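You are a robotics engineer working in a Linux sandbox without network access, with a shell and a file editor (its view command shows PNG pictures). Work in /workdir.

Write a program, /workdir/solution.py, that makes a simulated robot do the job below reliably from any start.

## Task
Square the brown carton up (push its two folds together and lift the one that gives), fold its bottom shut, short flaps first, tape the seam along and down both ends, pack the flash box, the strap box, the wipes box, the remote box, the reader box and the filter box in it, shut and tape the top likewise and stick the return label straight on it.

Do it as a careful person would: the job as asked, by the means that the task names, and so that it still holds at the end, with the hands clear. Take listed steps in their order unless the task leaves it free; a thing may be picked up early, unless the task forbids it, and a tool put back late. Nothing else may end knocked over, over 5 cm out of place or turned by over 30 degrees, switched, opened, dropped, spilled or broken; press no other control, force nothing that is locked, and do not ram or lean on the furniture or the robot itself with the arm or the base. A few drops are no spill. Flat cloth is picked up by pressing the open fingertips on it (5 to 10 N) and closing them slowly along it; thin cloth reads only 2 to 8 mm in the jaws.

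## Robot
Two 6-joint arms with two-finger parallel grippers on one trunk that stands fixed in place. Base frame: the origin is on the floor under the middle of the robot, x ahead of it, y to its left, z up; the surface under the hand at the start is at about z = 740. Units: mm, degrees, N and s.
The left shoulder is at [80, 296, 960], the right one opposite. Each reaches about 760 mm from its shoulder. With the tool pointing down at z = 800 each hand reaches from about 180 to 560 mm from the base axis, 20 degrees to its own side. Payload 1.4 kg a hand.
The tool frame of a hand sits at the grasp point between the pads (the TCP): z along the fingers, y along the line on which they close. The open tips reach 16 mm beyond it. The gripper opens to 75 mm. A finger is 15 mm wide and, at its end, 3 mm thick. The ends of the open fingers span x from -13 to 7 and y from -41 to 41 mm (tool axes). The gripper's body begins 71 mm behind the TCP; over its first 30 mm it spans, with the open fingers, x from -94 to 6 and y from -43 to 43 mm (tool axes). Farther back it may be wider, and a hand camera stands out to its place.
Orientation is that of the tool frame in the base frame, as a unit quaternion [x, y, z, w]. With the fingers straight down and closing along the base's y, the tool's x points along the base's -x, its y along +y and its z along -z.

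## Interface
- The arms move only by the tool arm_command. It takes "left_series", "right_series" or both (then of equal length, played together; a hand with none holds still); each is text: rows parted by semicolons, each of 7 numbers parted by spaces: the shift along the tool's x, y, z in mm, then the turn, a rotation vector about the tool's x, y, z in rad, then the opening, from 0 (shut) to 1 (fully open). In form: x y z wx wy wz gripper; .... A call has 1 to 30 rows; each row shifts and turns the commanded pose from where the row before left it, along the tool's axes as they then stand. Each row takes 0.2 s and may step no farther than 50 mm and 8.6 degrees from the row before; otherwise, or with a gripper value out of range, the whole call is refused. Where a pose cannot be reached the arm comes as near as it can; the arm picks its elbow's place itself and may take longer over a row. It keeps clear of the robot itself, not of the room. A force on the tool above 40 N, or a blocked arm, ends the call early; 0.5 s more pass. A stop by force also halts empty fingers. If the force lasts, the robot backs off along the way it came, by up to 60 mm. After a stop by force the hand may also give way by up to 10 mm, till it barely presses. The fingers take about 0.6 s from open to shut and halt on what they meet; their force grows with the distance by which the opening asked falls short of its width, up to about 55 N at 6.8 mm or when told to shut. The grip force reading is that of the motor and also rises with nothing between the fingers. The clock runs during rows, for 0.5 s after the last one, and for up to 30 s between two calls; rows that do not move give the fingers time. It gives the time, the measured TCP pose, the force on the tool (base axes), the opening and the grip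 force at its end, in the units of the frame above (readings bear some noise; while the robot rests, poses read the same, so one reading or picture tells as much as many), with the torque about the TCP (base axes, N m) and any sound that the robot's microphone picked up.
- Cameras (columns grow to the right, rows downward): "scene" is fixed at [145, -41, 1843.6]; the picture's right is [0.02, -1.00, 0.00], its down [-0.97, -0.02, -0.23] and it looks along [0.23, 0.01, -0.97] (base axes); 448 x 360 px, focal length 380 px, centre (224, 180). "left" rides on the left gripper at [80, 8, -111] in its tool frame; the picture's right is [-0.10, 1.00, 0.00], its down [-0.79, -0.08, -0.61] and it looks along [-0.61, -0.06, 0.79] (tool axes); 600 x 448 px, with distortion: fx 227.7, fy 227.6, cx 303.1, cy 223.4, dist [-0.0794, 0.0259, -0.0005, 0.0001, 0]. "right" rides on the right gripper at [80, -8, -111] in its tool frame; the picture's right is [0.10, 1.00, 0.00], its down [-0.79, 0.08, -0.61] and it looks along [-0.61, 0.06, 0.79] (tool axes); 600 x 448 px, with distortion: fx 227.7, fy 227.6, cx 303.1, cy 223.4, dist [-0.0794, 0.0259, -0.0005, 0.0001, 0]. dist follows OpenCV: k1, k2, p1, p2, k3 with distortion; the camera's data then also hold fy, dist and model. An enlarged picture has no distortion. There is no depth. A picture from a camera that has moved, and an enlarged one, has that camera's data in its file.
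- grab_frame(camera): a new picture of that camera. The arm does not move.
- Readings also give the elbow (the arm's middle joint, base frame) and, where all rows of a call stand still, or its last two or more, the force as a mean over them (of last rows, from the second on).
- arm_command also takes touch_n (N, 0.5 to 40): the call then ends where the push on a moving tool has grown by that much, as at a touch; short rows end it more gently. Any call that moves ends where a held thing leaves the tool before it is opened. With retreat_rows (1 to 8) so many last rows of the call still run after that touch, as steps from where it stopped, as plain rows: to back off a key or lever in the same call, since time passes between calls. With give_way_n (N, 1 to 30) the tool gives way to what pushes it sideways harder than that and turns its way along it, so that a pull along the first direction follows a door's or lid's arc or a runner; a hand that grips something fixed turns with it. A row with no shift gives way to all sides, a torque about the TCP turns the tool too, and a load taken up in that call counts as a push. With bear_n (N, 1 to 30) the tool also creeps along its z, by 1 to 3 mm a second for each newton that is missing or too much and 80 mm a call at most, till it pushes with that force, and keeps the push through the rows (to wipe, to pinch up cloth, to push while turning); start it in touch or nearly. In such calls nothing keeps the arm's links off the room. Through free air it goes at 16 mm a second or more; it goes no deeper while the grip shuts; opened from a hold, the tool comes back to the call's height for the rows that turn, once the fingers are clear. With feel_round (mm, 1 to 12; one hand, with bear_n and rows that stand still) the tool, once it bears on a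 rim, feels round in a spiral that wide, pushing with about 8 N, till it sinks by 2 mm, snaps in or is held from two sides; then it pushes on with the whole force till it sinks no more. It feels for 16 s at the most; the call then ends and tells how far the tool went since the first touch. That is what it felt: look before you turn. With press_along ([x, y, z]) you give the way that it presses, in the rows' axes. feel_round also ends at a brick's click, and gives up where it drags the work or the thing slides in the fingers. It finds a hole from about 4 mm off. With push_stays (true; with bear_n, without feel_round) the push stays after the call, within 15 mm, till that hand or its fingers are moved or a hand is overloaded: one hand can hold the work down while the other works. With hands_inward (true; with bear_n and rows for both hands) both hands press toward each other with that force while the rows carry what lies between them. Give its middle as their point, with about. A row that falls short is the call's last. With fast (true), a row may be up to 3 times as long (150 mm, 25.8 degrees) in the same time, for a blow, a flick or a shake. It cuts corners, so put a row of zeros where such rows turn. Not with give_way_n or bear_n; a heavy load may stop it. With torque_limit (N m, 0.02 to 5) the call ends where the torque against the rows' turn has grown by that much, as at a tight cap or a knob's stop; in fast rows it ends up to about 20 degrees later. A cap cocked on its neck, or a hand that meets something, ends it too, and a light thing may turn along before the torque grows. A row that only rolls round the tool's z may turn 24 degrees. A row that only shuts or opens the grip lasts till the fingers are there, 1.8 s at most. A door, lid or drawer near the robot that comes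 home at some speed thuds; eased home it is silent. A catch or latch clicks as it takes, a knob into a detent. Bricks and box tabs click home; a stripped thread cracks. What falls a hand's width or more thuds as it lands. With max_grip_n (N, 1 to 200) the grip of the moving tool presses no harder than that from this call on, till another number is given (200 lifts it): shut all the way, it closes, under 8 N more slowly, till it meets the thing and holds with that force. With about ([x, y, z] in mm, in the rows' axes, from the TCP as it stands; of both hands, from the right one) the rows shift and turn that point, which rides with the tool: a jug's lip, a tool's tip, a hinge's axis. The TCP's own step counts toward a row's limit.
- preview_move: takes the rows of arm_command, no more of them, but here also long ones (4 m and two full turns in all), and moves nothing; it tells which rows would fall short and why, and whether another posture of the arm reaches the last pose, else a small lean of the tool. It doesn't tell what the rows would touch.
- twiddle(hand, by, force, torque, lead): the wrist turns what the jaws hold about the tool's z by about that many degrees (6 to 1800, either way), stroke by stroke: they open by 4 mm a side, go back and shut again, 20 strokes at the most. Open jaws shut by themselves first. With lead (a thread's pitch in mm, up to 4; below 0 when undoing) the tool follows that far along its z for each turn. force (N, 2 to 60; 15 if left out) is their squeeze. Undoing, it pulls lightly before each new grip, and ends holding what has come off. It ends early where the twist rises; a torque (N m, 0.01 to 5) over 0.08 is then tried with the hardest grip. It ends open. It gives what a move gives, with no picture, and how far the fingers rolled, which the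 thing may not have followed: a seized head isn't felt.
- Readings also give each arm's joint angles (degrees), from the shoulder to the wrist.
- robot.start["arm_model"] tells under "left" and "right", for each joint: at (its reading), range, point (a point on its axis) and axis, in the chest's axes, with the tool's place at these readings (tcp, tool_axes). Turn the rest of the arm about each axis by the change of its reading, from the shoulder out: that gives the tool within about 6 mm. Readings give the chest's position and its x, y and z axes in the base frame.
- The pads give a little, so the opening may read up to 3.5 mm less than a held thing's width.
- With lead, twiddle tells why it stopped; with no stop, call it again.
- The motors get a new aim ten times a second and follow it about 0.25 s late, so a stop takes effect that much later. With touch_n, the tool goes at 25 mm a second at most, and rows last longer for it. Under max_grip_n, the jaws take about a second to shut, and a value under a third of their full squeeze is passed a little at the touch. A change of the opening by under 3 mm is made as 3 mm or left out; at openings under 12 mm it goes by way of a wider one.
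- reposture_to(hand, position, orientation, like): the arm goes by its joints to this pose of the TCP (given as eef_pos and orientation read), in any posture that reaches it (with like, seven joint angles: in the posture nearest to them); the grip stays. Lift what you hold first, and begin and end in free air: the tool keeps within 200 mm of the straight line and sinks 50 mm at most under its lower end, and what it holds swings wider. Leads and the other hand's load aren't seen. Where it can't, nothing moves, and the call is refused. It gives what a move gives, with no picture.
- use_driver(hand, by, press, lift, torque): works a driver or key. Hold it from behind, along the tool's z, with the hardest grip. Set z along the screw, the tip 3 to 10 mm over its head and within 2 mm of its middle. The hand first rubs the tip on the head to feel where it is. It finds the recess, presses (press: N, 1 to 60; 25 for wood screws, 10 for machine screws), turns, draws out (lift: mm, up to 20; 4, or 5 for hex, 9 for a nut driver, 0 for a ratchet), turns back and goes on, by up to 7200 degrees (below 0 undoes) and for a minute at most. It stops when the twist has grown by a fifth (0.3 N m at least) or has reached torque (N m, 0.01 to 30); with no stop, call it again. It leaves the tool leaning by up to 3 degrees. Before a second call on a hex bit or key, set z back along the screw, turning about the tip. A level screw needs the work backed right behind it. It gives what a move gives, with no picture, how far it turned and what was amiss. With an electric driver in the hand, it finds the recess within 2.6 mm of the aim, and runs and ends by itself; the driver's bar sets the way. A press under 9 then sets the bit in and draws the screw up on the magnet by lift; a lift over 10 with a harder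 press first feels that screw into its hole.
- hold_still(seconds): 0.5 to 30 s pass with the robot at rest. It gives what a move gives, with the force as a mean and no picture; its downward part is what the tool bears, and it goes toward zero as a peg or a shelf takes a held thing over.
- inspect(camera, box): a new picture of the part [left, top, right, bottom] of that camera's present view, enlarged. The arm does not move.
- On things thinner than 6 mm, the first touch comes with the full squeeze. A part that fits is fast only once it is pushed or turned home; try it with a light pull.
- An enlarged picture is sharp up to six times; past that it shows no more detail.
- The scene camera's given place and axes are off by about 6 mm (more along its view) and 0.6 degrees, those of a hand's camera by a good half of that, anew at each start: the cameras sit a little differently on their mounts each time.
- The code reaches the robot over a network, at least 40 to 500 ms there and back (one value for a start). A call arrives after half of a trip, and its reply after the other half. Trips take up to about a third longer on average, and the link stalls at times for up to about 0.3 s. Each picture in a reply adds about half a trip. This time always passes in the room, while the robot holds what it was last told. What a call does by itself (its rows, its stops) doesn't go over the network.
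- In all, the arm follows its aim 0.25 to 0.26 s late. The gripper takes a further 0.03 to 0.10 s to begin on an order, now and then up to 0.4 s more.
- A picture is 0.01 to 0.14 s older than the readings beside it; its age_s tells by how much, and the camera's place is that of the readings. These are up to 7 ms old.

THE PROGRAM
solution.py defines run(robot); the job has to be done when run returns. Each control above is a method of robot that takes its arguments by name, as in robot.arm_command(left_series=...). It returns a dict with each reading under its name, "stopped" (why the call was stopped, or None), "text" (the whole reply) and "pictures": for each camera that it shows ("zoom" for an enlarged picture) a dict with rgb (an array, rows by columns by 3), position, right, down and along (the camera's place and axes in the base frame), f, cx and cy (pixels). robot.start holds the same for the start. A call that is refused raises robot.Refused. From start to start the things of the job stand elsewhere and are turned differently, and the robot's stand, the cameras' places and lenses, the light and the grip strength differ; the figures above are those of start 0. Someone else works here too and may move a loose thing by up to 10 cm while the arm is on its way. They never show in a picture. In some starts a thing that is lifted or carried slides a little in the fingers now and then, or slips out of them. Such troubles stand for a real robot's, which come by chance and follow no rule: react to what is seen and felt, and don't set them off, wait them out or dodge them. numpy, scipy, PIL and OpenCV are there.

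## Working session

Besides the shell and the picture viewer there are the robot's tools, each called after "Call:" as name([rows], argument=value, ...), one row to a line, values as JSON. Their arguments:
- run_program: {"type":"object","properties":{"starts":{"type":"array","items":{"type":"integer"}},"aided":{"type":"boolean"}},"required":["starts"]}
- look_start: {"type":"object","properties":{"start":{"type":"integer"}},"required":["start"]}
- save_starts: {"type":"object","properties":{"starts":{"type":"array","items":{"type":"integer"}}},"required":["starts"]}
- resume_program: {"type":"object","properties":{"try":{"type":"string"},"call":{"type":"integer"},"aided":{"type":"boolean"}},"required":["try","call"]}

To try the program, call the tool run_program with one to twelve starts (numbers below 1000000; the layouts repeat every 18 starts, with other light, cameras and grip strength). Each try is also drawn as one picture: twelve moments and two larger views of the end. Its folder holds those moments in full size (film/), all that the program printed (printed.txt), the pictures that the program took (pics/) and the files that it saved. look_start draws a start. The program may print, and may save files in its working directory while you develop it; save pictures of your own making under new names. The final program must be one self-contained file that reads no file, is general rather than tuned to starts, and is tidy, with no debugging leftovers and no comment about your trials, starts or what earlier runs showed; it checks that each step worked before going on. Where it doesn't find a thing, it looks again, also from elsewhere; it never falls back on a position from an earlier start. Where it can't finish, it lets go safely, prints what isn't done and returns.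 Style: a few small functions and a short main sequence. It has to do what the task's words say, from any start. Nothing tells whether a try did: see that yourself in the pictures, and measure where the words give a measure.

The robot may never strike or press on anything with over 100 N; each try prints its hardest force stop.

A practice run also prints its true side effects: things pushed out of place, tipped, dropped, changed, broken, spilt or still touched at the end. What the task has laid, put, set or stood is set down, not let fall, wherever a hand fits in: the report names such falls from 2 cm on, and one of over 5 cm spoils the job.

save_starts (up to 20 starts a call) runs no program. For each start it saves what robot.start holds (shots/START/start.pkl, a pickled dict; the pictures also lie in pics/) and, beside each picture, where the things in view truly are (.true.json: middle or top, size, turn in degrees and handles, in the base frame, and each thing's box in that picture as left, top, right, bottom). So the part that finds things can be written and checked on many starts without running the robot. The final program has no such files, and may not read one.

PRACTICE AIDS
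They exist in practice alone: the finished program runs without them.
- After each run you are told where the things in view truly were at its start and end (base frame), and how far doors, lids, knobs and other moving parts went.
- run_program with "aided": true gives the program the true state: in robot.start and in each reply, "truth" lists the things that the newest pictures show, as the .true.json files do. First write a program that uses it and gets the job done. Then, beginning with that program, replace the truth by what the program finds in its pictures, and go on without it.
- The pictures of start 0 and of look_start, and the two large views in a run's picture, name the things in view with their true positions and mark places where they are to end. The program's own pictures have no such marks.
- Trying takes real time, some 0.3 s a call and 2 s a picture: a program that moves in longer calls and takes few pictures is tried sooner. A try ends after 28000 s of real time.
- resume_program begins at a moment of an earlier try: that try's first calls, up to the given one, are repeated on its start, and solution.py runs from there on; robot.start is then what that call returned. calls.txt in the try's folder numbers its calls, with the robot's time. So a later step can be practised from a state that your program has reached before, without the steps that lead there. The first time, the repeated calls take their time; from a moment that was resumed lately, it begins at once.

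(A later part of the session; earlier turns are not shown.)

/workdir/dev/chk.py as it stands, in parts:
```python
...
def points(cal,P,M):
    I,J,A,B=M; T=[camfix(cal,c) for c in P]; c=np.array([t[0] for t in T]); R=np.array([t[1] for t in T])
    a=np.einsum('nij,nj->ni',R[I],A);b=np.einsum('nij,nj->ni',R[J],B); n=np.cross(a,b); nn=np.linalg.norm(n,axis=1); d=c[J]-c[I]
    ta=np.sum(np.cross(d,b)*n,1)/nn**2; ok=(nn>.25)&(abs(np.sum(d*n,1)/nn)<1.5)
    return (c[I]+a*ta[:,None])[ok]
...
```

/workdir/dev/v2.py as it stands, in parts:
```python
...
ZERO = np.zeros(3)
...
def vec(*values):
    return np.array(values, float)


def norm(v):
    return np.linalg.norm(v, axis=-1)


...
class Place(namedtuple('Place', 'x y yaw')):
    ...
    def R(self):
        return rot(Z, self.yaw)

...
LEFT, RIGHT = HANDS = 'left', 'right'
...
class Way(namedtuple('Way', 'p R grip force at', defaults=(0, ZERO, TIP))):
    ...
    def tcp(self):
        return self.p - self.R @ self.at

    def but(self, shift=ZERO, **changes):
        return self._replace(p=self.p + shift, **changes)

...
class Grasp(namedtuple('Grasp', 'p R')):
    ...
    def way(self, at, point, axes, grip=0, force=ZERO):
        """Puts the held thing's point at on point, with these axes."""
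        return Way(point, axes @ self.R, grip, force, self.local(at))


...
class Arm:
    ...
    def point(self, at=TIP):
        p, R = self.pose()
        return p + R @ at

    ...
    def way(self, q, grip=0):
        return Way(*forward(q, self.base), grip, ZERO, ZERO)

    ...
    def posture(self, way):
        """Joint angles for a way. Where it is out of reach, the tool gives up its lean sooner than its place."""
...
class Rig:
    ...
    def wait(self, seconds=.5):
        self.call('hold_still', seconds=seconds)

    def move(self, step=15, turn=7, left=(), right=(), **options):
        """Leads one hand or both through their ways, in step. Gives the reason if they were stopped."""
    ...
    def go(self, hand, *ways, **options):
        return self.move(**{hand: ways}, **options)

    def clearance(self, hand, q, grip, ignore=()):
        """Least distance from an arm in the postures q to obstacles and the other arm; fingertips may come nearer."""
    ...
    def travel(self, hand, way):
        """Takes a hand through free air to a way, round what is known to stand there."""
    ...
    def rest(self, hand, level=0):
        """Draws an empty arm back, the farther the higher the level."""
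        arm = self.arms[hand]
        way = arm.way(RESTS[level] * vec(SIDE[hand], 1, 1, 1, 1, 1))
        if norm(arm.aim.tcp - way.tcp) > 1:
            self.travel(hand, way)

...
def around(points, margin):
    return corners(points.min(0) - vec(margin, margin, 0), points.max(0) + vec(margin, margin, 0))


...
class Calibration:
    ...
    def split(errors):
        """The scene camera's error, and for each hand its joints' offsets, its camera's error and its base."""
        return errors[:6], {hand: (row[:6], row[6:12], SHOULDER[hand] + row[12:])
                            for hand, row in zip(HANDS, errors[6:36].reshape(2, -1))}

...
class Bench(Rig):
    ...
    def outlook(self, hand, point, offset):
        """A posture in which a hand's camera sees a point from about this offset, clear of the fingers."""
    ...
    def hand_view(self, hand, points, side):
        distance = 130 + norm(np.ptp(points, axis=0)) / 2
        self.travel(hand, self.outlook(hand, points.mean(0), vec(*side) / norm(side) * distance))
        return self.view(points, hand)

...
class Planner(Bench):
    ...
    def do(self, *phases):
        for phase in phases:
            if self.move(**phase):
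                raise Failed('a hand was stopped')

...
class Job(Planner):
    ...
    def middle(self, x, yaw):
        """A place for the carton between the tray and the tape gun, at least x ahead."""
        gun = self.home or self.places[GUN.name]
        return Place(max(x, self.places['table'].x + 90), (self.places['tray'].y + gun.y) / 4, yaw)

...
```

```bash
cd /workdir && cat dev/hooks.py; cat dev/exp.py; grep -n "def box_drop" -B22 -A28 src/7_plans.py
```

```text
"""development aids: logs, saved pictures, truth"""
import pickle,sys,glob,os,time,traceback,numpy as np,cv2
import sol
from sol import *
np.set_printoptions(precision=1,suppress=True,linewidth=250)
class G: n=0; t=0; truth={}; f=None; rig=None; cpu=0; t0=time.time(); peeks=()
def log(*a):
    if G.f is None: G.f=open('log.txt','w')
    print(' '.join(str(x) for x in a).replace('[ ','[').replace('  ',' ').replace('  ',' '),file=G.f,flush=True)
class Spy:
    def __init__(s,robot): s.robot=robot; s.start=robot.start; s.Refused=robot.Refused; s.note(robot.start)
    def note(s,r):
        G.t=r.get('t',G.t); G.last=r
        for t in r.get('truth',[]): G.truth[t['name']]=dict(t,n=G.n)
    def __getattr__(s,name):
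        def f(**k):
            G.n+=1
            try: r=getattr(s.robot,name)(**k)
            except s.Refused as e: log('FAIL refused',name,where(),str(e)[:200]); raise
            s.note(r); return r
        return f
def where():
    return '/'.join([f.name for f in traceback.extract_stack() if f.filename.endswith(('sol.py','exp.py')) and f.name not in('run','play','move','go','picture','view','note','looks','<listcomp>','attempt','<lambda>','do')][-3:])
def state(rig,arms,extra=''):
    r=G.last; more={k:v for k,v in r.items() if not k.startswith(('left','right','chest','stop')) and k not in('t','text','pictures','truth')}
    more.update({k:v for k,v in r.items() if 'out of reach' in k})
    for a in arms:
        at=a.aim.at if a.aim.at.any() else TIP; p=a.point(at)
        log(f'#{G.n} t={G.t} {where()} {a.hand[0]} p{p} e{p-a.aim.tcp-a.aim.R@at} F{a.force} w{a.width} q{a.q.round().astype(int)}',(r.get('stopped') or '')[:70],more or '',extra); more=''
_play=Rig.play
def play(s,rows,options):
    for a in rows:
        q=a.solve([w for w,_ in rows[a]])-a.offsets; m=slack(q).min(-1)
        if m.min()<0: log('LIMIT',where(),a.hand,round(m.min()),q[m.argmin()])
    r=_play(s,rows,options); state(s,rows); return r
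Rig.play=play
_pic=Rig.picture
def picture(s,points,camera):
    r=_pic(s,points,camera); G.rgb=r[0]
    if 'finger_shots' in where(): dump(s,View(r[1],np.zeros(r[0].shape[:2],'uint8'),*r[2:]),camera)
    return r
Rig.picture=picture
def dump(s,v,camera):
    pickle.dump(dict(png=cv2.imencode('.png',G.rgb)[1],kinds=cv2.imencode('.png',v.kinds)[1],lens=tuple(v.lens),raw=tuple(v.given),scale=v.scale,cam=camera,where=where(),truth=dict(G.truth),n=G.n,wood=s.wood.get(camera),
        arms={h:dict(q=a.q,joints=a.joints(),width=a.width,reading=a.reading,held=a.load.balls,force=a.force) for h,a in s.arms.items()}),open(f'p{G.n:04d}_{camera}.pkl','wb'))
_view=Rig.view
def view_(s,points,camera='scene'):
    v=_view(s,points,camera); dump(s,v,camera); return v
Rig.view=view_
def load(f):
    d=pickle.load(open(f,'rb')); d['rgb']=cv2.imdecode(d.pop('png'),1); d['lens']=Lens(*d['lens']); d['raw']=Lens(*d['raw'])
    if 'kinds' in d: d['v']=View(d['lens'],cv2.imdecode(d['kinds'],0),d['raw'],d.get('scale',(1100 if d['cam']=='scene' else 250)/d['lens'].f))
    return d
TRUE={'tray':('loan tray',90),'carton':('brown carton',90),'tape gun':('red tape gun',0),'label feeder':('return label',90)}
def true_place(name):
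    k,off=TRUE.get(name,(name,90)); t=G.truth.get(k)
    return t and Place(*(t['handles'][0] if 'gun' in k else t['centre'])[:2],t['yaw']+off).moved(0,-75*(name=='carton'))
_note=Bench.note
def note(s,thing,place):
    t=true_place(thing.name); d=None if t is None else vec(place.x-t.x,place.y-t.y,wrap(place.yaw-t.yaw,180))
    log(f'@{G.n} {where()} {thing.name}',vec(*place),'' if d is None else f'off{d}'); return _note(s,thing,place)
Bench.note=note
_solve=Calibration.solve
def solve(s):
    t=time.process_time(); r=_solve(s); x=s.errors
    log('CAL %.2f'%r,len(s.sightings),len(s.misses(x)),x[:6],x[6:12],x[12:15],x[18:21],x[21:27],x[27:30],x[33:36],'cpu %.0f'%(time.process_time()-t)); return r
Calibration.solve=solve
def save(job,name):
    G.fails=0
    job.wait(); r=job.robot; job.robot=None
    pickle.dump(dict(job=job,n=G.n,truth=G.truth,name=name,key=keyof(G.last)),open(f's_{name}.pk','wb')); job.robot=r; log(f'=== {name} call {G.n} t={G.t} cpu {time.process_time():.0f} wall {time.time()-G.t0:.0f}')
def keyof(r): return vec(r['t'],*r['left_eef_pos'],*r['right_eef_pos'])
def restore(robot):
    best=None
    for f in sorted(glob.glob('/workdir/runs/*/s_*.pk'),reverse=True):
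        try: d=pickle.load(open(f,'rb'))
        except Exception: continue
        miss=norm(np.r_[d['job'].left.reading[0],d['job'].right.reading[0]]-keyof(robot.start)[1:])+(abs(d['key'][0]-robot.start['t']) if 'key' in d else .3)
        if best is None or miss<best[0]: best=miss,d,f
        if miss<.6: break
    miss,d,f=best; log('RESTORED',f,'miss %.1f'%miss); job=d['job']; job.robot=robot; G.n=d['n']; G.truth=d['truth']
    if 'key' not in d and d['name'] in('prepare','turn_gun'): job.note(FLAT,job.places['carton'].moved(0,-75))
    for a in job.arms.values():
        a.read(robot.start)
        if not hasattr(a,'held'): a.carry()
        if not hasattr(a,'unsure'): a.unsure=True
    job.heard=''
    return job,d['name']
def shots(run,start=None,cam='*'):
    fs=glob.glob(f'/workdir/runs/{run:03d}_start{"*" if start is None else start}/p[0-9]*_{cam}.pkl')
    return sorted((load(f) for f in fs),key=lambda d:d['n'])
def montage(ims,cols=4,h=300,out='m',names=None):
    ims=[cv2.resize(i,(int(i.shape[1]*h/i.shape[0]),h),interpolation=cv2.INTER_AREA if i.shape[0]>h else cv2.INTER_CUBIC) for i in ims]; w=max(i.shape[1] for i in ims)
    m=np.zeros((h*((len(ims)+cols-1)//cols),w*min(cols,len(ims)),3),'uint8')
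    for k,i in enumerate(ims):
        m[k//cols*h:k//cols*h+h,k%cols*w:k%cols*w+i.shape[1]]=i
        if names: cv2.putText(m,str(names[k]),(k%cols*w+2,k//cols*h+12),0,.4,(0,255,255))
    cv2.imwrite(f'/workdir/pics/{out}.png',m[...,::-1])
PAL=np.array([(255,0,255),(220,200,160),(140,90,50),(255,140,0),(0,130,130),(255,0,0),(0,200,0),(0,0,255),(255,255,0),(128,128,128),(0,0,0),(255,255,255),(150,210,210)],'uint8')
def start(n): return pickle.load(open(f'/workdir/shots/{n}/start.pkl','rb'))
def draw(rgb,lens,shape,k=2):
    im=cv2.resize(rgb,None,fx=k,fy=k,interpolation=cv2.INTER_CUBIC)
    for p,_ in shape: cv2.polylines(im,[cv2.convexHull((lens.project(p)*16*k-8).astype(np.int32))],True,(0,255,255),1,cv2.LINE_AA,4)
    return im
def truth_line():
    T={k:v for k,v in G.truth.items() if v['n']>G.n-4}
    s=' '.join(''.join(w[0] for w in k.split()[2:])+'=%.0f'%v['now'] for k,v in sorted(T.items()) if 'now' in v and abs(v['now'])>2.5 and not k.endswith(('back wall','right wall')))
    c=T.get('brown carton'); i=T.get('brown carton inside')
    return s+(f" in{vec(*i['top'])} {i['yaw']}" if i else f" front{vec(*c['centre'])} {c['yaw']}" if c else '')
def note2(s,thing,place):
    if thing.name!='carton' or thing is FLAT: return note(s,thing,place)
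    log(f'@{G.n} {where()} carton',vec(*place),truth_line() if 'find' in where() else ''); return _note(s,thing,place)
Bench.note=note2
_spot=Bench.spot
def spot(s,forms,views,starts,*a):
    r=_spot(s,forms,views,starts,*a)
    if starts and not r:
        p=search(views,forms[0].shape,starts); sh=placed(forms[0].shape,*p); log(f'?{G.n} {where()} {forms[0].name} rejected',vec(*p),['%.2f/%.2f'%(v.seen(sh),v.match(sh)) for v in views])
    return r
Bench.spot=spot

def peek(job,tag=''):
    job.robot.grab_frame(camera='scene'); log('>>',tag,truth_line())
def resumed(run,st,name):
    f=f'/workdir/runs/{run:03d}_start{st}/s_{name}.pk'; open('/workdir/dev/from','w').write(f); print(f'{run:03d}_start{st}',pickle.load(open(f,'rb'))['n'])

_do=Planner.do
def do(s,*phases):
    for p in phases:
        _do(s,p)
        if any(k in [f.name for f in traceback.extract_stack()] for k in G.peeks) and not any(k in where() for k in('steer','approach')): peek(s)
Planner.do=do

def boxes_line():
    i=G.truth['brown carton inside']; P=Place(*i['top'][:2],i['yaw']).facing(G.job.places['carton'].yaw)
    return ' '.join(f"{b.name[:3]}{P.local(vec(*t['centre'])).round()}{wrap(t['yaw']+90-P.yaw,180):.0f}/{t.get('tilt')}" for b in BOXES for t in [G.truth.get(b.name)] if t and t['n']>G.n-3 and norm(P.local(vec(*t['centre']))[:2])<170)

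_recover=Planner.recover
def recover(s):
    peek(s); return _recover(s)
class Enough(Exception): pass
def failed(s,why):
    G.fails=getattr(G,'fails',0)+1
    if G.fails>3: raise Enough(why)
    Exception.__init__(s,why); log('FAIL',' < '.join(f'{f.name}:{f.lineno}' for f in traceback.extract_stack()[::-1] if f.filename.endswith('sol.py')),why)
Failed.__init__=failed
Planner.recover=recover
_check=Planner.check_grasp
def check(s,hand,*near):
    a=s.arms[hand]; g=a.grasp; _check(s,hand,*near); t=G.truth.get({"label":"return label"}.get(a.held.name) or TRUE.get(a.held.name,(a.held.name,))[0]); p,R=a.grasp.pose(*a.pose()); p0,R0=g.pose(*a.pose())
    c=vec(94,17,769) if 'gun' in a.held.name else a.held.freight.middle
    log(f'GRASP@{G.n}',a.held.name,g.local(a.grasp.p),rotvec(g.R.T@a.grasp.R),'true-was',vec(*t['centre'])-p0-R0@c,'true-now',vec(*t['centre'])-p-R@c,'tilt',t.get('tilt'),'age',G.n-t['n'])
Planner.check_grasp=check
_stays=Bench.stays
def stays(s,name,near):
    r=_stays(s,name,near)
    if not r: log(f'MOVED@{G.n}',name,true_place(name) and vec(*true_place(name)),vec(*s.places[name]))
    return r
Bench.stays=stays
View.__new__.__defaults__=(1,)
def spot2(s,forms,views,starts,*a):
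    if len(forms)>1 and starts and forms[0].name=='carton':
        log(f'%{G.n} {where()} scores',[[int(v.score(placed(f.shape,*p))) for v in views] for f in forms for p in [search(views,f.shape,starts)]])
    return spot(s,forms,views,starts,*a)
Bench.spot=spot2
def ends(job,top,tag=''):
    P=job.places['carton']
    for s in -1,1:
        pts=around(P.world(corners((s*110,-75,top-70),(s*110,75,top))),10)
        job.hand_view(RIGHT,pts,P.R@(s,-.2,.7)); cv2.imwrite(f'end{G.n:04d}{tag}_{s}.png',G.rgb[...,::-1])
    job.rest(RIGHT,1)
from hooks import *
import json
def key(s): return s[1].__name__+''.join(map(str,s[2:]))
def run(robot):
    cfg=json.load(open('/workdir/dev/cfg.json')); G.peeks=cfg.get('peeks',()); keys=[key(s) for s in STEPS]; first=0
    if robot.start['t']>0: job,name=restore(robot); first=keys.index({'pack_four':'pack3'}.get(name,name))+1
    else: job=Job(robot)
    G.job=job
    for s in STEPS[first:]:
        job.attempt(*s[1:])
        if s[1].__name__=='pack': robot.grab_frame(camera='left'); robot.grab_frame(camera='scene'); log('>> BOXES',boxes_line())
        if key(s) in('tape_bottom','tape_top') and cfg.get('ends'): ends(job,(UPRIGHT if key(s)=='tape_top' else UPSIDE_DOWN)+52.5)
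        save(job,key(s))
        if key(s)==cfg['until']: break
263-            dict(right=[gun(150, -15, 80), gun(140, -41, 82)]),
264-            dict(step=4, left=[pin(-40, -14, 12), pin(-40, -14, 12, drag=5)],
265-                 right=[gun(127, -41, 82), gun(END, -41, 82, -9)]),
266-            dict(step=4, left=[pin(-40, -14, 12, drag=5), *5 * [pin(-40, -14, 12)]],
267-                 right=[gun(END, -8, 82, -9), over(124, 16, 80), over(98, 18, 76), over(98, 11.5, 76, 7),
268-                        over(60, 11.5, 68, 7), over(30, 11.5, 58, 7)]),
269-            dict(step=10, left=[pin(-40, -14, 0, 12), pin(-20, 50, 0, 12), pin(-20, 50, 12)]),
270-            dict(step=4, left=5 * [pin(-20, 50, 12)] + 2 * [pin(-20, 50, 20, drag=-5)],
271-                 right=[over(-40, 11.5, 50, 7), over(-100, 11.5, 42, 7), over(-104, 14, 42), over(-126, 14, 40),
272-                        gun(-126 - play / 2, -25, 38), gun(-END, -29, 38, 9), gun(-END, -56, 38, 9)]),
273-            dict(turn=1.5, right=[gun(-END, -56, 52, 9)]),
274-            dict(step=5, left=[pin(-20, 50, 12)], right=[gun(-140, -48, 52)]),
275-            dict(left=[pin(-20, 50, 0, 5), pin(-20, 110, 0, 70)], right=[gun(-150, -30, 52), gun(-150, 50, 50)]))
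276-
277-
278-# a box's place across the carton's far half and the floor under it; how far the hand leans ahead to take it,
279-# and ahead and aside to set it down
280-Berth = namedtuple('Berth', 'across floor take ahead aside')
281-BERTHS = [Berth(28, 748, 28, 32, 17), Berth(-27, 748, 28, 32, 17), Berth(-36, 780, 14, 26, 13),
282-          Berth(42, 788, 14, 26, 13), Berth(31, 748, 20, 27, 17), Berth(-29, 748, 20, 27, 17)]
283-
284-
285:def box_drop(box, berth, place, grasp):
286-    """Lowers a box between the flaps to its berth, and leaves it there.
287-
288-    The hand keeps farther ahead while its camera passes the near flap than when its body comes down to the far one.
289-    """
290-    def ways(grip):
291-        stops = (5, 0, 985), (6, 0, 865), (5, .3, 832), (0, 1, max(level + 12, 812)), (0, 1, level)
292-        return [Way(place.at(min(4 + 1.6 * ahead + early, farthest), berth.across * share, z),
293-                    lean(-np.sign(berth.across) * berth.aside * share, max(ahead, (z - 845) / 5), place.yaw), grip,
294-                    ZERO, ZERO) for early, share, z in stops]
295-
296-    length, width, height = box_size(box)
297-    taken, up = grasp.ahead, grasp.p[2] - 744
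298-    ahead = np.clip(berth.ahead, taken - 8, taken + 14)
299-    farthest = 97 - length / 2 + grasp.p[0] - (up - height / 2) * sin(ahead - taken)
300-    level = berth.floor + up + 6 + length / 4 * abs(sin(ahead - taken))
301-    return (dict(left=ways(0)[:1]), dict(step=10, left=ways(0)[1:]), dict(left=ways(width + 8)[-1:]),
302-            dict(left=ways(width + 8)[-2::-1]))
303-
304-
305-def label_axes(yaw, pitch):
306-    """The tool pointing along yaw and down by pitch, with one finger above the other and the camera on the left."""
307-    return rot(Z, yaw) @ rot(Y, pitch) @ np.column_stack([Y, Z, X])
308-
309-
310-def label_pick(feeder, pitch=25):
311-    """Slips the jaws over the label's free end, lifts it into line with them, grips it and peels it off the feeder."""
312-    def ways(grip, *stops):
313-        return [Way(feeder.at(along, 0, z), label_axes(feeder.yaw, pitch), grip, ZERO, 17 * Z) for along, z in stops]
```

```bash
cd /workdir && ls runs/143_start404/pics/*.png | tail -42 | xargs -n1 basename | tr '\n' ' '; python3 - <<'E'
import cv2,glob,numpy as np
fs=sorted(glob.glob('/workdir/runs/143_start404/pics/*.png'))[-30:-6]
h=240;w=320
m=np.zeros((h*6,w*4,3),'uint8')
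for k,f in enumerate(fs):
    i=cv2.resize(cv2.imread(f),(w,h),interpolation=cv2.INTER_AREA); cv2.putText(i,f.split('/')[-1][:3],(2,14),0,.5,(0,255,255))
    m[k//4*h:k//4*h+h,k%4*w:k%4*w+w]=i
cv2.imwrite('/workdir/pics/m.png',m)
E
cat runs/143_start404/pics/594_zoom.json | head -40; cat runs/143_start404/printed.txt
```

```text
529_zoom.png 533_zoom.png 534_zoom.png 539_zoom.png 540_zoom.png 541_zoom.png 542_zoom.png 551_zoom.png 552_zoom.png 553_zoom.png 556_zoom.png 557_zoom.png 561_zoom.png 562_zoom.png 570_zoom.png 571_zoom.png 575_zoom.png 576_zoom.png 580_zoom.png 581_zoom.png 586_zoom.png 587_zoom.png 588_zoom.png 589_zoom.png 590_zoom.png 591_zoom.png 594_zoom.png 598_zoom.png 608_zoom.png 609_zoom.png 613_zoom.png 614_zoom.png 618_zoom.png 619_zoom.png 623_zoom.png 624_zoom.png 628_zoom.png 629_zoom.png 633_zoom.png 634_zoom.png 638_zoom.png 639_zoom.png {"position": [266.2, -16.0, 1860.0], "right": [0.2781, -0.9606, 0.0], "down": [-0.9516, -0.2755, -0.136], "along": [0.1307, 0.0378, -0.9907], "f": 637.1, "cx": 228.5, "cy": 183.6, "age_s": 0.063}Stopped, as a hand was stopped. Not done: pack the reader box, pack the filter box, fold the short top flaps, shut and tape the top, set the carton ready for the label, put the tape gun back, stick the label on
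```

View /workdir/pics/m.png

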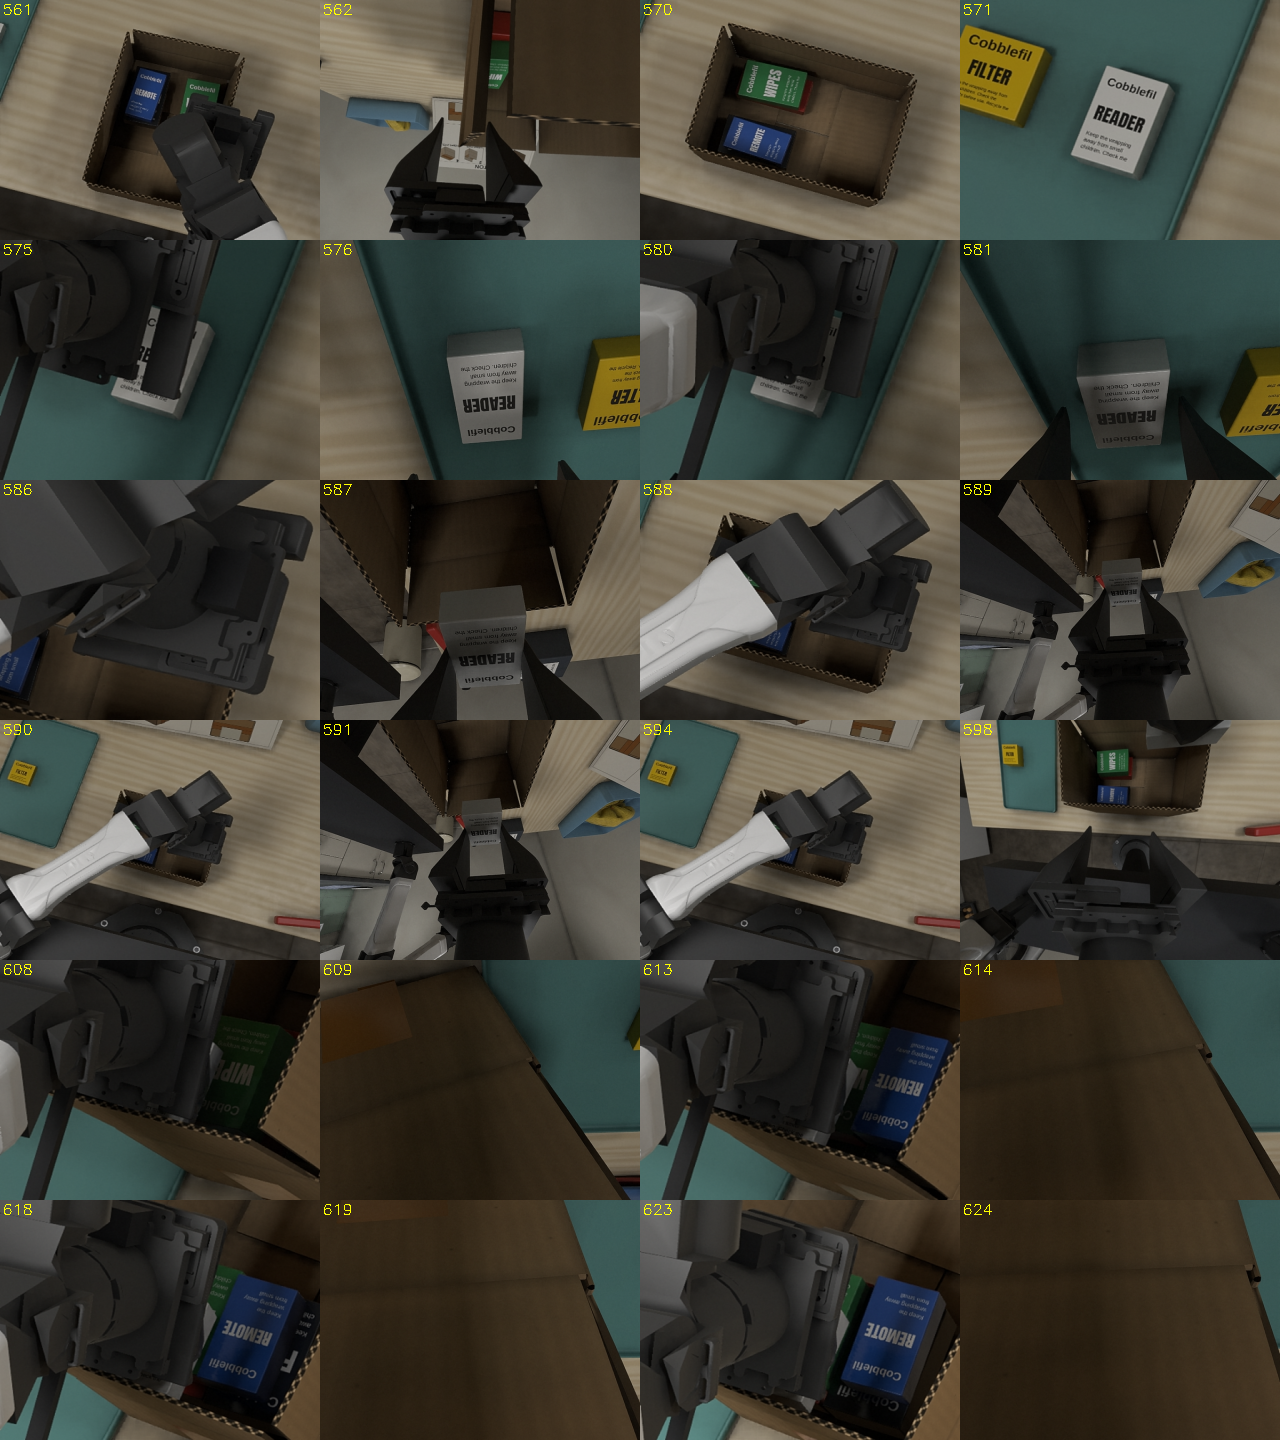

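```bash
cd /workdir && cat src/6_bench.py; cat > dev/watch.py <<'E'
def run(robot):
    r=robot.start
    print({k:v for k,v in r.items() if k not in('pictures','truth','text','arm_model')})
    for cam in('scene','left','right'):
        r=robot.grab_frame(camera=cam)
        if cam=='scene':
            for t in r.get('truth',[]): print(t['name'],t.get('centre',t.get('top')),t.get('yaw'),t.get('now'),t.get('tilt'))
E
cat > solution.py <<'E'
import sys; sys.path.insert(0,'/workdir/dev')
from watch import run
E
```

```text
# ---------------------------------------------------------------- looking and planning

ROOM = corners((-500, -1500, TABLE), (1500, 1500, TABLE))


class Bench(Rig):
    """The robot at the table, with the places where it has last seen the things."""

    def __init__(self, robot):
        super().__init__(robot)
        self.places, self.forms = {}, {}

    def note(self, thing, place):
        self.places[thing.name], self.forms[thing.name] = place, thing
        self.blocks[thing.name] = [Block(place, *solid) for solid in thing.solids]
        return place

    def forget(self, name):
        self.blocks.pop(name, None)

    def postures(self, hand, count=30000):
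        """Random postures that hold the tool, pointing downward, over the table."""
        q = RANDOM.uniform((-75, -25, 35, -72, -72, -108), (75, 75, 155, 80, 72, 108), (count, 6))
        p, R = forward(q, self.arms[hand].base)
        q = q[(p[:, 0] > 240) & (p[:, 2] > 820) & (p[:, 2] < 1080) & (R[:, 2, 2] < -.1)]
        return q[self.clearance(hand, q, 75) > 22]

    def outlook(self, hand, point, offset):
        """A posture in which a hand's camera sees a point from about this offset, clear of the fingers."""
        q, lens = self.postures(hand), self.arms[hand].mounted
        p, R = forward(q, self.arms[hand].base)
        eye = p + R @ lens.position
        sight = np.einsum('nij,ni->nj', R, point - eye) / norm(point - eye)[:, None]
        cost = norm(eye - point - offset) + 600 * np.maximum(norm(sight - (-.15, 0, .99)) - .2, 0)
        return self.arms[hand].way(q[cost.argmin()], 75)

    def hand_view(self, hand, points, side):
        distance = 130 + norm(np.ptp(points, axis=0)) / 2
        self.travel(hand, self.outlook(hand, points.mean(0), vec(*side) / norm(side) * distance))
        return self.view(points, hand)

    def looks(self, points, near, free):
        """Ever more views of some points: as the arms stand, with the free ones drawn back, and from their cameras."""
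        yield [self.view(points, camera) for camera in ('scene', *near)]
        for hand in free:
            self.rest(hand, 2)
        scene = self.view(points)
        yield [scene]
        for side in (-.2, 0, 1), (-.5, .5, 1), (-.5, -.5, 1):
            for hand in sorted(free, key=lambda hand: norm(SHOULDER[hand] - points.mean(0)))[:1]:
                yield [scene, self.hand_view(hand, points, side)]

    def sweep(self, free):
        """Views of the whole table."""
        yield [self.view(ROOM)]
        for hand in free:
            for y in 520, 330, 120:
                middle = vec(self.places['table'].x + 200, SIDE[hand] * y, TABLE)
                yield [self.hand_view(hand, around(middle[None], 220), (-.3, 0, 1))]
            self.rest(hand, 2)

    def guesses(self, thing, view, near=ORIGIN, reach=np.inf):
        """Places on the table, clear of other things, where a view shows a patch of a thing's colour."""
        kinds, point, least = thing.clue
        others = [block for other in (GUN, FEEDER, LEAFLET) if other.name != thing.name
                  for block in self.blocks.get(other.name, ())]
        spots = [spot for spot in view.blobs(kinds, point[2], least)
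                 if self.inset(spot) > 0 and norm(spot[:2] - near[:2]) < reach
                 and all(block.distance(spot) > 0 for block in others)]
        return [Place(*spot[:2], yaw).moved(-point[0], -point[1]) for spot in spots[:6]
                for yaw in np.arange(-90, thing.period - 90, 7.5)]

    def inset(self, points):
        """How far points lie inside the table's edge."""
        return -self.blocks['table'][0].distance(points * (1, 1, 0) + 370 * Z)

    def screened(self, view, thing):
        """A view in which the carton counts as unseen, if it may hide the thing."""
        if thing.name in ('carton', 'label') or self.forms.get('carton', FLAT) is FLAT:
            return view
        (place, low, high), = self.blocks['carton']
        cover = view.drawn([(Block(place, vec(*low) - (10, 10, 0), vec(*high) + 10).corners(), None)])
        return view._replace(kinds=view.kinds * ~((cover > 0) & np.isin(view.kinds, (WOOD, CARD, TAPE))))

    def spot(self, forms, views, starts, least=.5):
        """The form and place of a thing that agree best with these views, if one shows this share of it well."""
        views = [self.screened(view, forms[0]) for view in views]
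        found = [(form, search(views, form.shape, starts, self.places.get(form.name))) for form in forms if starts]
        found.sort(key=lambda hit: -sum(view.score(placed(hit[0].shape, *hit[1])) for view in views))
        for form, place in found[:1]:
            shape = placed(form.shape, *place)
            sights = [(view.seen(shape), view.match(shape) - form.match) for view in views]
            if any(seen > least and fits > 0 for seen, fits in sights) and all(
                    seen < .3 or fits > -.3 for seen, fits in sights):
                return form, place
        return None

    def find(self, *forms, near=(), free=HANDS):
        """Looks for a thing, in any of these forms, round its last place and then everywhere.

        near: hands whose cameras help from where they are; free: those that may be moved for a better look.
        """
        name = forms[0].name
        last, found = self.places.get(name), None
        if last:
            points = np.vstack([points_of(placed(form.shape, *last)) for form in forms])
            found = self.spot(forms, [self.view(around(points, 30), camera) for camera in ('scene', *near)], [last], .3)
            if not found or found[1].apart(last) > 30:
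                found = self.seek(forms, self.looks(around(points, 130), near, free), last, 220)
        found = found or self.seek(forms, self.sweep(free), ORIGIN, np.inf)
        if not found:
            raise Failed(f'the {name} is not to be seen')
        return self.note(found[0], found[1].facing((last or ORIGIN).yaw, found[0].period))

    def examine(self, *forms):
        """Tells which of these forms a thing has, with the help of looks from the side and from its end."""
        place = self.find(*forms)
        points = around(np.vstack([points_of(placed(form.shape, *place)) for form in forms]), 20)
        sides = (-.8, -.5, .6), place.facing(45).R @ (-1, 0, .6)
        views = [self.view(points), *(self.hand_view(RIGHT, points, side) for side in sides)]
        self.rest(RIGHT, 1)
        form, found = self.spot(forms, views, [place], .3) or (self.forms[forms[0].name], place)
        self.note(form, found.facing(place.yaw, form.period))
        return form

    def seek(self, forms, looks, near, reach):
        for views in looks:
            guesses = [guess for view in views for guess in self.guesses(forms[0], view, near, reach)]
            found = self.spot(forms, views, [near] * (near != ORIGIN) + guesses)
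            if found:
                return found
        return None

    def stays(self, name, near):
        """Tells whether a thing is still where it was last seen, as far as pictures from here show."""
        form, place = self.forms[name], self.places[name]
        shape = placed(form.shape, *place)
        views = [self.screened(self.view(around(points_of(shape), 30), camera), form) for camera in ('scene', *near)]
        views = [view for view in views if view.seen(shape) > .25]
        return not views or (max(view.match(shape) for view in views) > form.match - .2
                             and search(views, form.shape, [place]).apart(place) < 20)

    def survey(self):
        """Finds the table and what lies on it in the scene camera's picture. Gives the things that it shows well."""
        view = self.view(ROOM)
        edges = fit([view], lambda x, y: placed(TOP.shape, x, y, 0), (250, 30), (32, 32), spread=30)
        table = self.note(TOP, Place(*edges, 0))
        wood = view.lens.lift(np.argwhere(view.kinds.T == WOOD), TABLE)
        wood = table.local(wood[(self.inset(wood) > 0) & (wood[:, 0] < table.x + 250)])
        self.blocks['table'][0] = Block(table, (0, np.percentile(wood[:, 1], .3), 0), (820, 620, TABLE))
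        starts = [table.moved(x, y, yaw) for x in (410, 450, 490) for y in range(-100, 101, 50) for yaw in (-20, 0, 20)]
        leaflet = search([view], LEAFLET.shape, starts)
        self.note(LEAFLET, leaflet if 380 < table.local(leaflet.at(0, 0, 0))[0] < 540 else table.moved(390))
        shown = []
        for thing in TRAY, FLAT, GUN, FEEDER:
            found = self.spot([thing], [view], self.guesses(thing, view))
            if found:
                shown.append(thing)
                self.note(thing, found[1].facing(0, thing.period))
        return view, shown

    def finger_postures(self, hand, backdrop, count):
        """Postures, unlike each other, in which the scene camera shows both fingertips against a light ground."""
        light = cv2.blur(np.isin(backdrop.kinds, (WOOD, CARD, WHITE)).astype(np.float32), (15, 15)) > .9
        q, lens = self.postures(hand, 60000), backdrop.lens
        p, R = forward(q, self.arms[hand].base)
        tips = p[:, None] + vec((0, 40, 12), (0, -40, 12)) @ R.transpose(0, 2, 1)
        column, row = np.clip(lens.project(tips), 0, lens.size - 1).astype(int).T
        sight = abs(np.einsum('nij,ni->nj', R, p - lens.position)) / norm(p - lens.position)[:, None]
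        ahead = p + (R @ (-.3, 0, .95)) * (p[:, 2:] - TABLE) / np.maximum(-R[:, 2:] @ (-.3, 0, .95), .1)
        good = (light[row, column].all(0) & (np.minimum(row, column).min(0) > 10) & (sight[:, 1] < .6)
                & (sight[:, 2] < .8) & (REGION.distance(ahead) < -60)
                & (p[:, 2] < 1000) & (SIDE[hand] * p[:, 1] > -130))
        middles, radii = balls(q[good], self.arms[hand].base, 75)
        q = np.array([k for k, ends, m in zip(q[good], tips[good], middles)
                      if not hidden(lens.position, ends, m[:15], radii[:15] + 15).any()])
        if len(q) < count:
            raise Failed('the scene camera does not show the work place')
        chosen, weights = [q[0]], vec(2, 2, 1.5, 1, 1, .7)
        while len(chosen) < count:
            chosen.append(q[np.min([norm((q - k) * weights) for k in chosen], 0).argmax()])
        return chosen

    def finger_shots(self, hand, backdrop):
        arm, shots, chosen = self.arms[hand], [], self.finger_postures(hand, backdrop, 11)
        while chosen:
            q = chosen.pop(int(np.argmin([norm(k - arm.q) for k in chosen])))
            self.travel(hand, arm.way(q, 75))
            for camera, points in ('scene', arm.point() + corners((-60,) * 3, (60,) * 3)), (hand, ROOM):
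                picture = self.picture(points, camera)
                shots.append(Shot(camera, hand, arm.joints() - arm.offsets, arm.width, picture))
        self.rest(hand, 2)
        self.wood[hand] = np.median([wood_tint(*shot.view[:2]) for shot in shots if shot.camera == hand], 0)
        return [shot._replace(view=View.of(*shot.view, self.wood[shot.camera])) for shot in shots]

    def calibrate(self):
        """Shows the fingers to the scene camera and the table to the hands' cameras, and solves for their errors."""
        for hand in HANDS:
            self.rest(hand, 2)
        backdrop, things = self.survey()
        self.blocks['unknown'] = [Block(ORIGIN, (0, -900, 0), (1500, 900, 815))]
        shots = [Shot('scene', None, None, 0, self.view(around(points_of(placed(t.shape, *self.places[t.name])), 40)))
                 for t in things]
        for _ in range(2):
            shots += [shot for hand in HANDS for shot in self.finger_shots(hand, backdrop)]
            calibration = Calibration(shots, things, [self.places[thing.name] for thing in things])
            if calibration.solve() < 1.6:
                break
        self.scene_error, errors = calibration.split(calibration.errors)
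        for hand, arm in self.arms.items():
            arm.offsets, arm.mount, arm.base = errors[hand]
            arm.aim = Way(*arm.pose(), arm.aim.grip, ZERO, ZERO)
        del self.blocks['unknown']
```

Call:
resume_program(try="143_start404", call=544, aided=true)

```text
start 404: the program ran to its end; ended at 1111 s after 3 calls; force stops 0; side effects: rt reader is still touched; picture: runs/144_start404/film.png
truly, at the start (base frame, mm): brown carton middle [405.0, 108.0, 742.0], turned -97.0 degrees; flash box middle [597.0, 406.0, 764.0], turned -93.0 degrees; brown carton inside top [361.0, 113.0, 818.0], turned -97.0 degrees; strap box middle [592.0, 316.0, 760.0], turned -93.0 degrees; wipes box middle [392.0, 417.0, 758.0], turned -93.0 degrees; remote box middle [380.0, 327.0, 757.0], turned -93.0 degrees; reader box middle [482.0, 322.0, 755.0], turned -93.0 degrees; filter box middle [492.0, 411.0, 754.0], turned -93.0 degrees; return label middle [484.0, -455.0, 815.0], turned -90.0 degrees; brown carton back bottom flap middle [300.0, -31.0, 751.0], turned to 0.0 degrees (shut 90.0, open 0.0); brown carton back wall middle [388.0, -41.0, 751.0], turned to 178.0 degrees (shut 90.0, open 0.0); brown carton front bottom flap middle [317.0, 118.0, 742.0], turned to 0.0 degrees (shut 90.0, open 0.0); loan tray middle [490.0, 368.0, 746.0], turned -93.0 degrees; brown carton left bottom flap middle [325.0, 152.0, 748.0], turned to 0.0 degrees (shut 90.0, open 0.0); brown carton left wall middle [409.0, 142.0, 748.0], turned to 2.0 degrees (shut 90.0, open 0.0); brown carton back top flap middle [476.0, -52.0, 751.0], turned to 0.0 degrees (shut 90.0, open 0.0)
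truly, at the end (base frame, mm): brown carton middle [477.0, 27.0, 792.0], turned -92.0 degrees; flash box middle [365.0, 75.0, 767.0], turned 0.0 degrees; brown carton inside top [400.0, 29.0, 748.0], turned -92.0 degrees; wipes box middle [441.0, 76.0, 793.0], turned 2.0 degrees; remote box middle [363.0, 73.0, 800.0], turned -4.0 degrees; reader box middle [432.0, -27.0, 807.0], turned 178.0 degrees; filter box middle [492.0, 411.0, 754.0], turned -93.0 degrees; return label middle [484.0, -455.0, 815.0], turned -90.0 degrees; brown carton right wall middle [397.0, -85.0, 792.0], turned to 88.5 degrees (shut 90.0, open 0.0); brown carton right bottom flap middle [397.0, -47.0, 746.0], turned to 89.8 degrees (shut 90.0, open 0.0); brown carton right top flap middle [397.0, -86.0, 877.0], turned to -1.4 degrees (shut 90.0, open 0.0); brown carton front top flap middle [476.0, 27.0, 881.0], turned to 1.4 degrees (shut 90.0, open 0.0); brown carton front bottom flap middle [439.0, 28.0, 742.0], turned to 90.1 degrees (shut 90.0, open 0.0); brown carton back top flap middle [323.0, 27.0, 881.0], turned to -0.1 degrees (shut 90.0, open 0.0); brown carton back bottom flap middle [362.0, 26.0, 742.0], turned to 90.0 degrees (shut 90.0, open 0.0); brown carton back wall middle [323.0, 27.0, 792.0], turned to 91.5 degrees (shut 90.0, open 0.0)
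truly, parts that move: brown carton back bottom flap turns from 90 (shut) to 0 (open) degrees: 0 at the start, 0 to 90.3 on the way, 90 at the end; brown carton back wall turns from 90 (shut) to 0 (open) degrees: 178 at the start, 45 to 178 on the way, 91.5 at the end; brown carton front bottom flap turns from 90 (shut) to 0 (open) degrees: 0 at the start, 0 to 90.4 on the way, 90.1 at the end; brown carton left bottom flap turns from 90 (shut) to 0 (open) degrees: 0 at the start, 0 to 142.9 on the way, 89.8 at the end; brown carton left wall turns from 90 (shut) to 0 (open) degrees: 2 at the start, 2 to 135 on the way, 88.5 at the end; brown carton back top flap turns from 90 (shut) to 0 (open) degrees: 0 at the start, -0.2 to 2.9 on the way, -0.1 at the end; brown carton front top flap turns from 90 (shut) to 0 (open) degrees: 0 at the start, -1.1 to 1.9 on the way, 1.4 at the end; brown carton left top flap turns from 90 (shut) to 0 (open) degrees: 0 at the start, 0 to 0 on the way, 0 at the end
{'stopped': None, 't': 1109.2, 'left_eef_pos': [426.0, -32.8, 825.6], 'left_orientation': [0.717, 0.633, -0.072, 0.284], 'left_wrist_force': [0.4, -0.2, 0.6], 'left_wrist_torque': [-0.04, -0.01, -0.02], 'left_gripper_width': 41.4, 'left_grip_force': 20.9, 'left_joint angles': [42.4, 34.9, 0.0, 100.0, 12.6, 78.7, -51.4], 'left_elbow': [186.0, 183.9, 1176.0], 'left hand out of reach, approached as far as the arm can': 'row 21 (row 21: the arm would meet the other arm; short by 9.0 mm and 0.0 degrees)', 'right_eef_pos': [275.2, 27.3, 980.2], 'right_orientation': [0.965, -0.071, 0.229, -0.108], 'right_wrist_force': [-0.1, -0.4, 0.5], 'right_wrist_torque': [-0.05, -0.02, -0.01], 'right_gripper_width': 75.0, 'right_grip_force': 0.0, 'right_joint angles': [71.9, 6.4, 0.0, 107.9, 46.1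, 112.3, -103.6], 'right_elbow': [74.8, -252.8, 1221.9], "left joints allow a turn about the tool's z of": [0.0, -170.0], 'chest position': [-0.1, 0.1, 960.0], 'chest axes': [[1.0, 0.0, 0.0], [0.0, 1.0, 0.0], [0.0, 0.0, 1.0]]}
brown carton [477.0, 27.0, 792.0] -92.0 None 90
flash box [365.0, 75.0, 767.0] 0.0 None 0
brown carton inside [400.0, 29.0, 748.0] -92.0 None None
strap box [441.0, 75.0, 763.0] -1.0 None 0
wipes box [441.0, 76.0, 793.0] 2.0 None 0
remote box [363.0, 73.0, 800.0] -4.0 None 0
reader box [432.0, -27.0, 807.0] 178.0 None 18
filter box [492.0, 411.0, 754.0] -93.0 None 0
return label [484.0, -455.0, 815.0] -90.0 None 0
brown carton right wall [397.0, -85.0, 792.0] None 88.5 None
brown carton right bottom flap [397.0, -47.0, 746.0] None 89.8 None
brown carton right top flap [397.0, -86.0, 877.0] None -1.4 None
brown carton front top flap [476.0, 27.0, 881.0] None 1.4 None
brown carton front bottom flap [439.0, 28.0, 742.0] None 90.1 None
brown carton back top flap [323.0, 27.0, 881.0] None -0.1 None
brown carton back bottom flap [362.0, 26.0, 742.0] None 90.0 None
```

```bash
cd /workdir && cat tools/ed | head -30 && tools/ed <<'E'
sub(("""        distance = 130 + norm(np.ptp(points, axis=0)) / 2
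        self.travel(hand, self.outlook(hand, points.mean(0), vec(*side) / norm(side) * distance))
        return self.view(points, hand)
""","""        \"\"\"A view of some points from one side. The hand is then drawn back, out of the other one's way.\"\"\"
        distance = 130 + norm(np.ptp(points, axis=0)) / 2
        self.travel(hand, self.outlook(hand, points.mean(0), vec(*side) / norm(side) * distance))
        view = self.view(points, hand)
        self.rest(hand, 1)
        return view
"""),
("""                yield [self.hand_view(hand, around(middle[None], 220), (-.3, 0, 1))]
            self.rest(hand, 2)
""","""                yield [self.hand_view(hand, around(middle[None], 220), (-.3, 0, 1))]
"""),
("""for side in sides)]
        self.rest(RIGHT, 1)
""","""for side in sides)]
"""),
("""    def recover(self):
""","""    def lift_clear(self, hand, way):
        \"\"\"Backs a hand off from a way and lifts it till it is above what stands round it.\"\"\"
        back = -25 * way.R[:, 2]
        for height in 110, 160, 210:
            above = way.but(back + height * Z)
            if self.clearance(hand, self.arms[hand].posture(above), way.grip, HANDS) > 5:
                break
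        self.go(hand, way.but(back + 25 * Z), above)

    def recover(self):
"""),
("""            self.go(hand, way.but(25 * (Z - way.R[:, 2])), way.but(110 * Z - 25 * way.R[:, 2]))
""","""            self.lift_clear(hand, way)
"""),
("""        self.do(hover, lower)
        self.wait()
        if self.left.point(ZERO)[2] > self.left.aim.tcp[2] + 17:
            self.do(dict(left=[way.but(grip=0) for way in back[LEFT]]))
""","""        self.do(hover)
        stopped = self.move(**lower)
        self.wait()
        height = self.left.point(ZERO)[2]
        if stopped or height > self.left.aim.tcp[2] + 17:
            self.do(dict(left=[way.but(grip=0) for way in back[LEFT] if way.p[2] > height]))
"""))
E
diff dev/v2.py dev/sol.py; grep -n "class Way" -A28 src/1_arm.py
```

```text
#!/bin/bash
# runs a python edit script from stdin with sub() and fn() at hand
cd /workdir/tools; { echo "from sub import *"; cat; } | python3 -
975a976
>         """A view of some points from one side. The hand is then drawn back, out of the other one's way."""
978c979,981
<         return self.view(points, hand)
---
>         view = self.view(points, hand)
>         self.rest(hand, 1)
>         return view
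998d1000
<             self.rest(hand, 2)
1059d1060
<         self.rest(RIGHT, 1)
1643a1645,1653
>     def lift_clear(self, hand, way):
>         """Backs a hand off from a way and lifts it till it is above what stands round it."""
>         back = -25 * way.R[:, 2]
>         for height in 110, 160, 210:
>             above = way.but(back + height * Z)
>             if self.clearance(hand, self.arms[hand].posture(above), way.grip, HANDS) > 5:
>                 break
>         self.go(hand, way.but(back + 25 * Z), above)
> 
1655c1665
<             self.go(hand, way.but(25 * (Z - way.R[:, 2])), way.but(110 * Z - 25 * way.R[:, 2]))
---
>             self.lift_clear(hand, way)
1887c1897,1898
<         self.do(hover, lower)
---
>         self.do(hover)
>         stopped = self.move(**lower)
1889,1890c1900,1902
<         if self.left.point(ZERO)[2] > self.left.aim.tcp[2] + 17:
<             self.do(dict(left=[way.but(grip=0) for way in back[LEFT]]))
---
>         height = self.left.point(ZERO)[2]
>         if stopped or height > self.left.aim.tcp[2] + 17:
>             self.do(dict(left=[way.but(grip=0) for way in back[LEFT] if way.p[2] > height]))
202:class Way(namedtuple('Way', 'p R grip force at', defaults=(0, ZERO, TIP))):
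203-    """Puts the tool's point at on p, with the axes R, the jaws grip mm apart, pushing with force."""
204-
205-    @property
206-    def tcp(self):
207-        return self.p - self.R @ self.at
208-
209-    def but(self, shift=ZERO, **changes):
210-        return self._replace(p=self.p + shift, **changes)
211-
212-    def toward(self, end, count):
213-        """Evenly spaced ways from this one to end."""
214-        p, turn = self.tcp + self.R @ end.at, rotvec(self.R.T @ end.R)
215-        return [Way(p + u * (end.p - p), self.R @ turned(u * turn), end.grip,
216-                    self.force + u * (end.force - self.force), end.at) for u in np.arange(1, count + 1) / count]
217-
218-
219-class Grasp(namedtuple('Grasp', 'p R')):
220-    """The tool's pose in the frame of what it holds."""
221-
222-    def local(self, points):
223-        return (points - self.p) @ self.R
224-
225-    def pose(self, p, R):
226-        """The held thing's pose for one of the tool."""
227-        return p - R @ self.R.T @ self.p, R @ self.R.T
228-
229-    @property
230-    def ahead(self):
```

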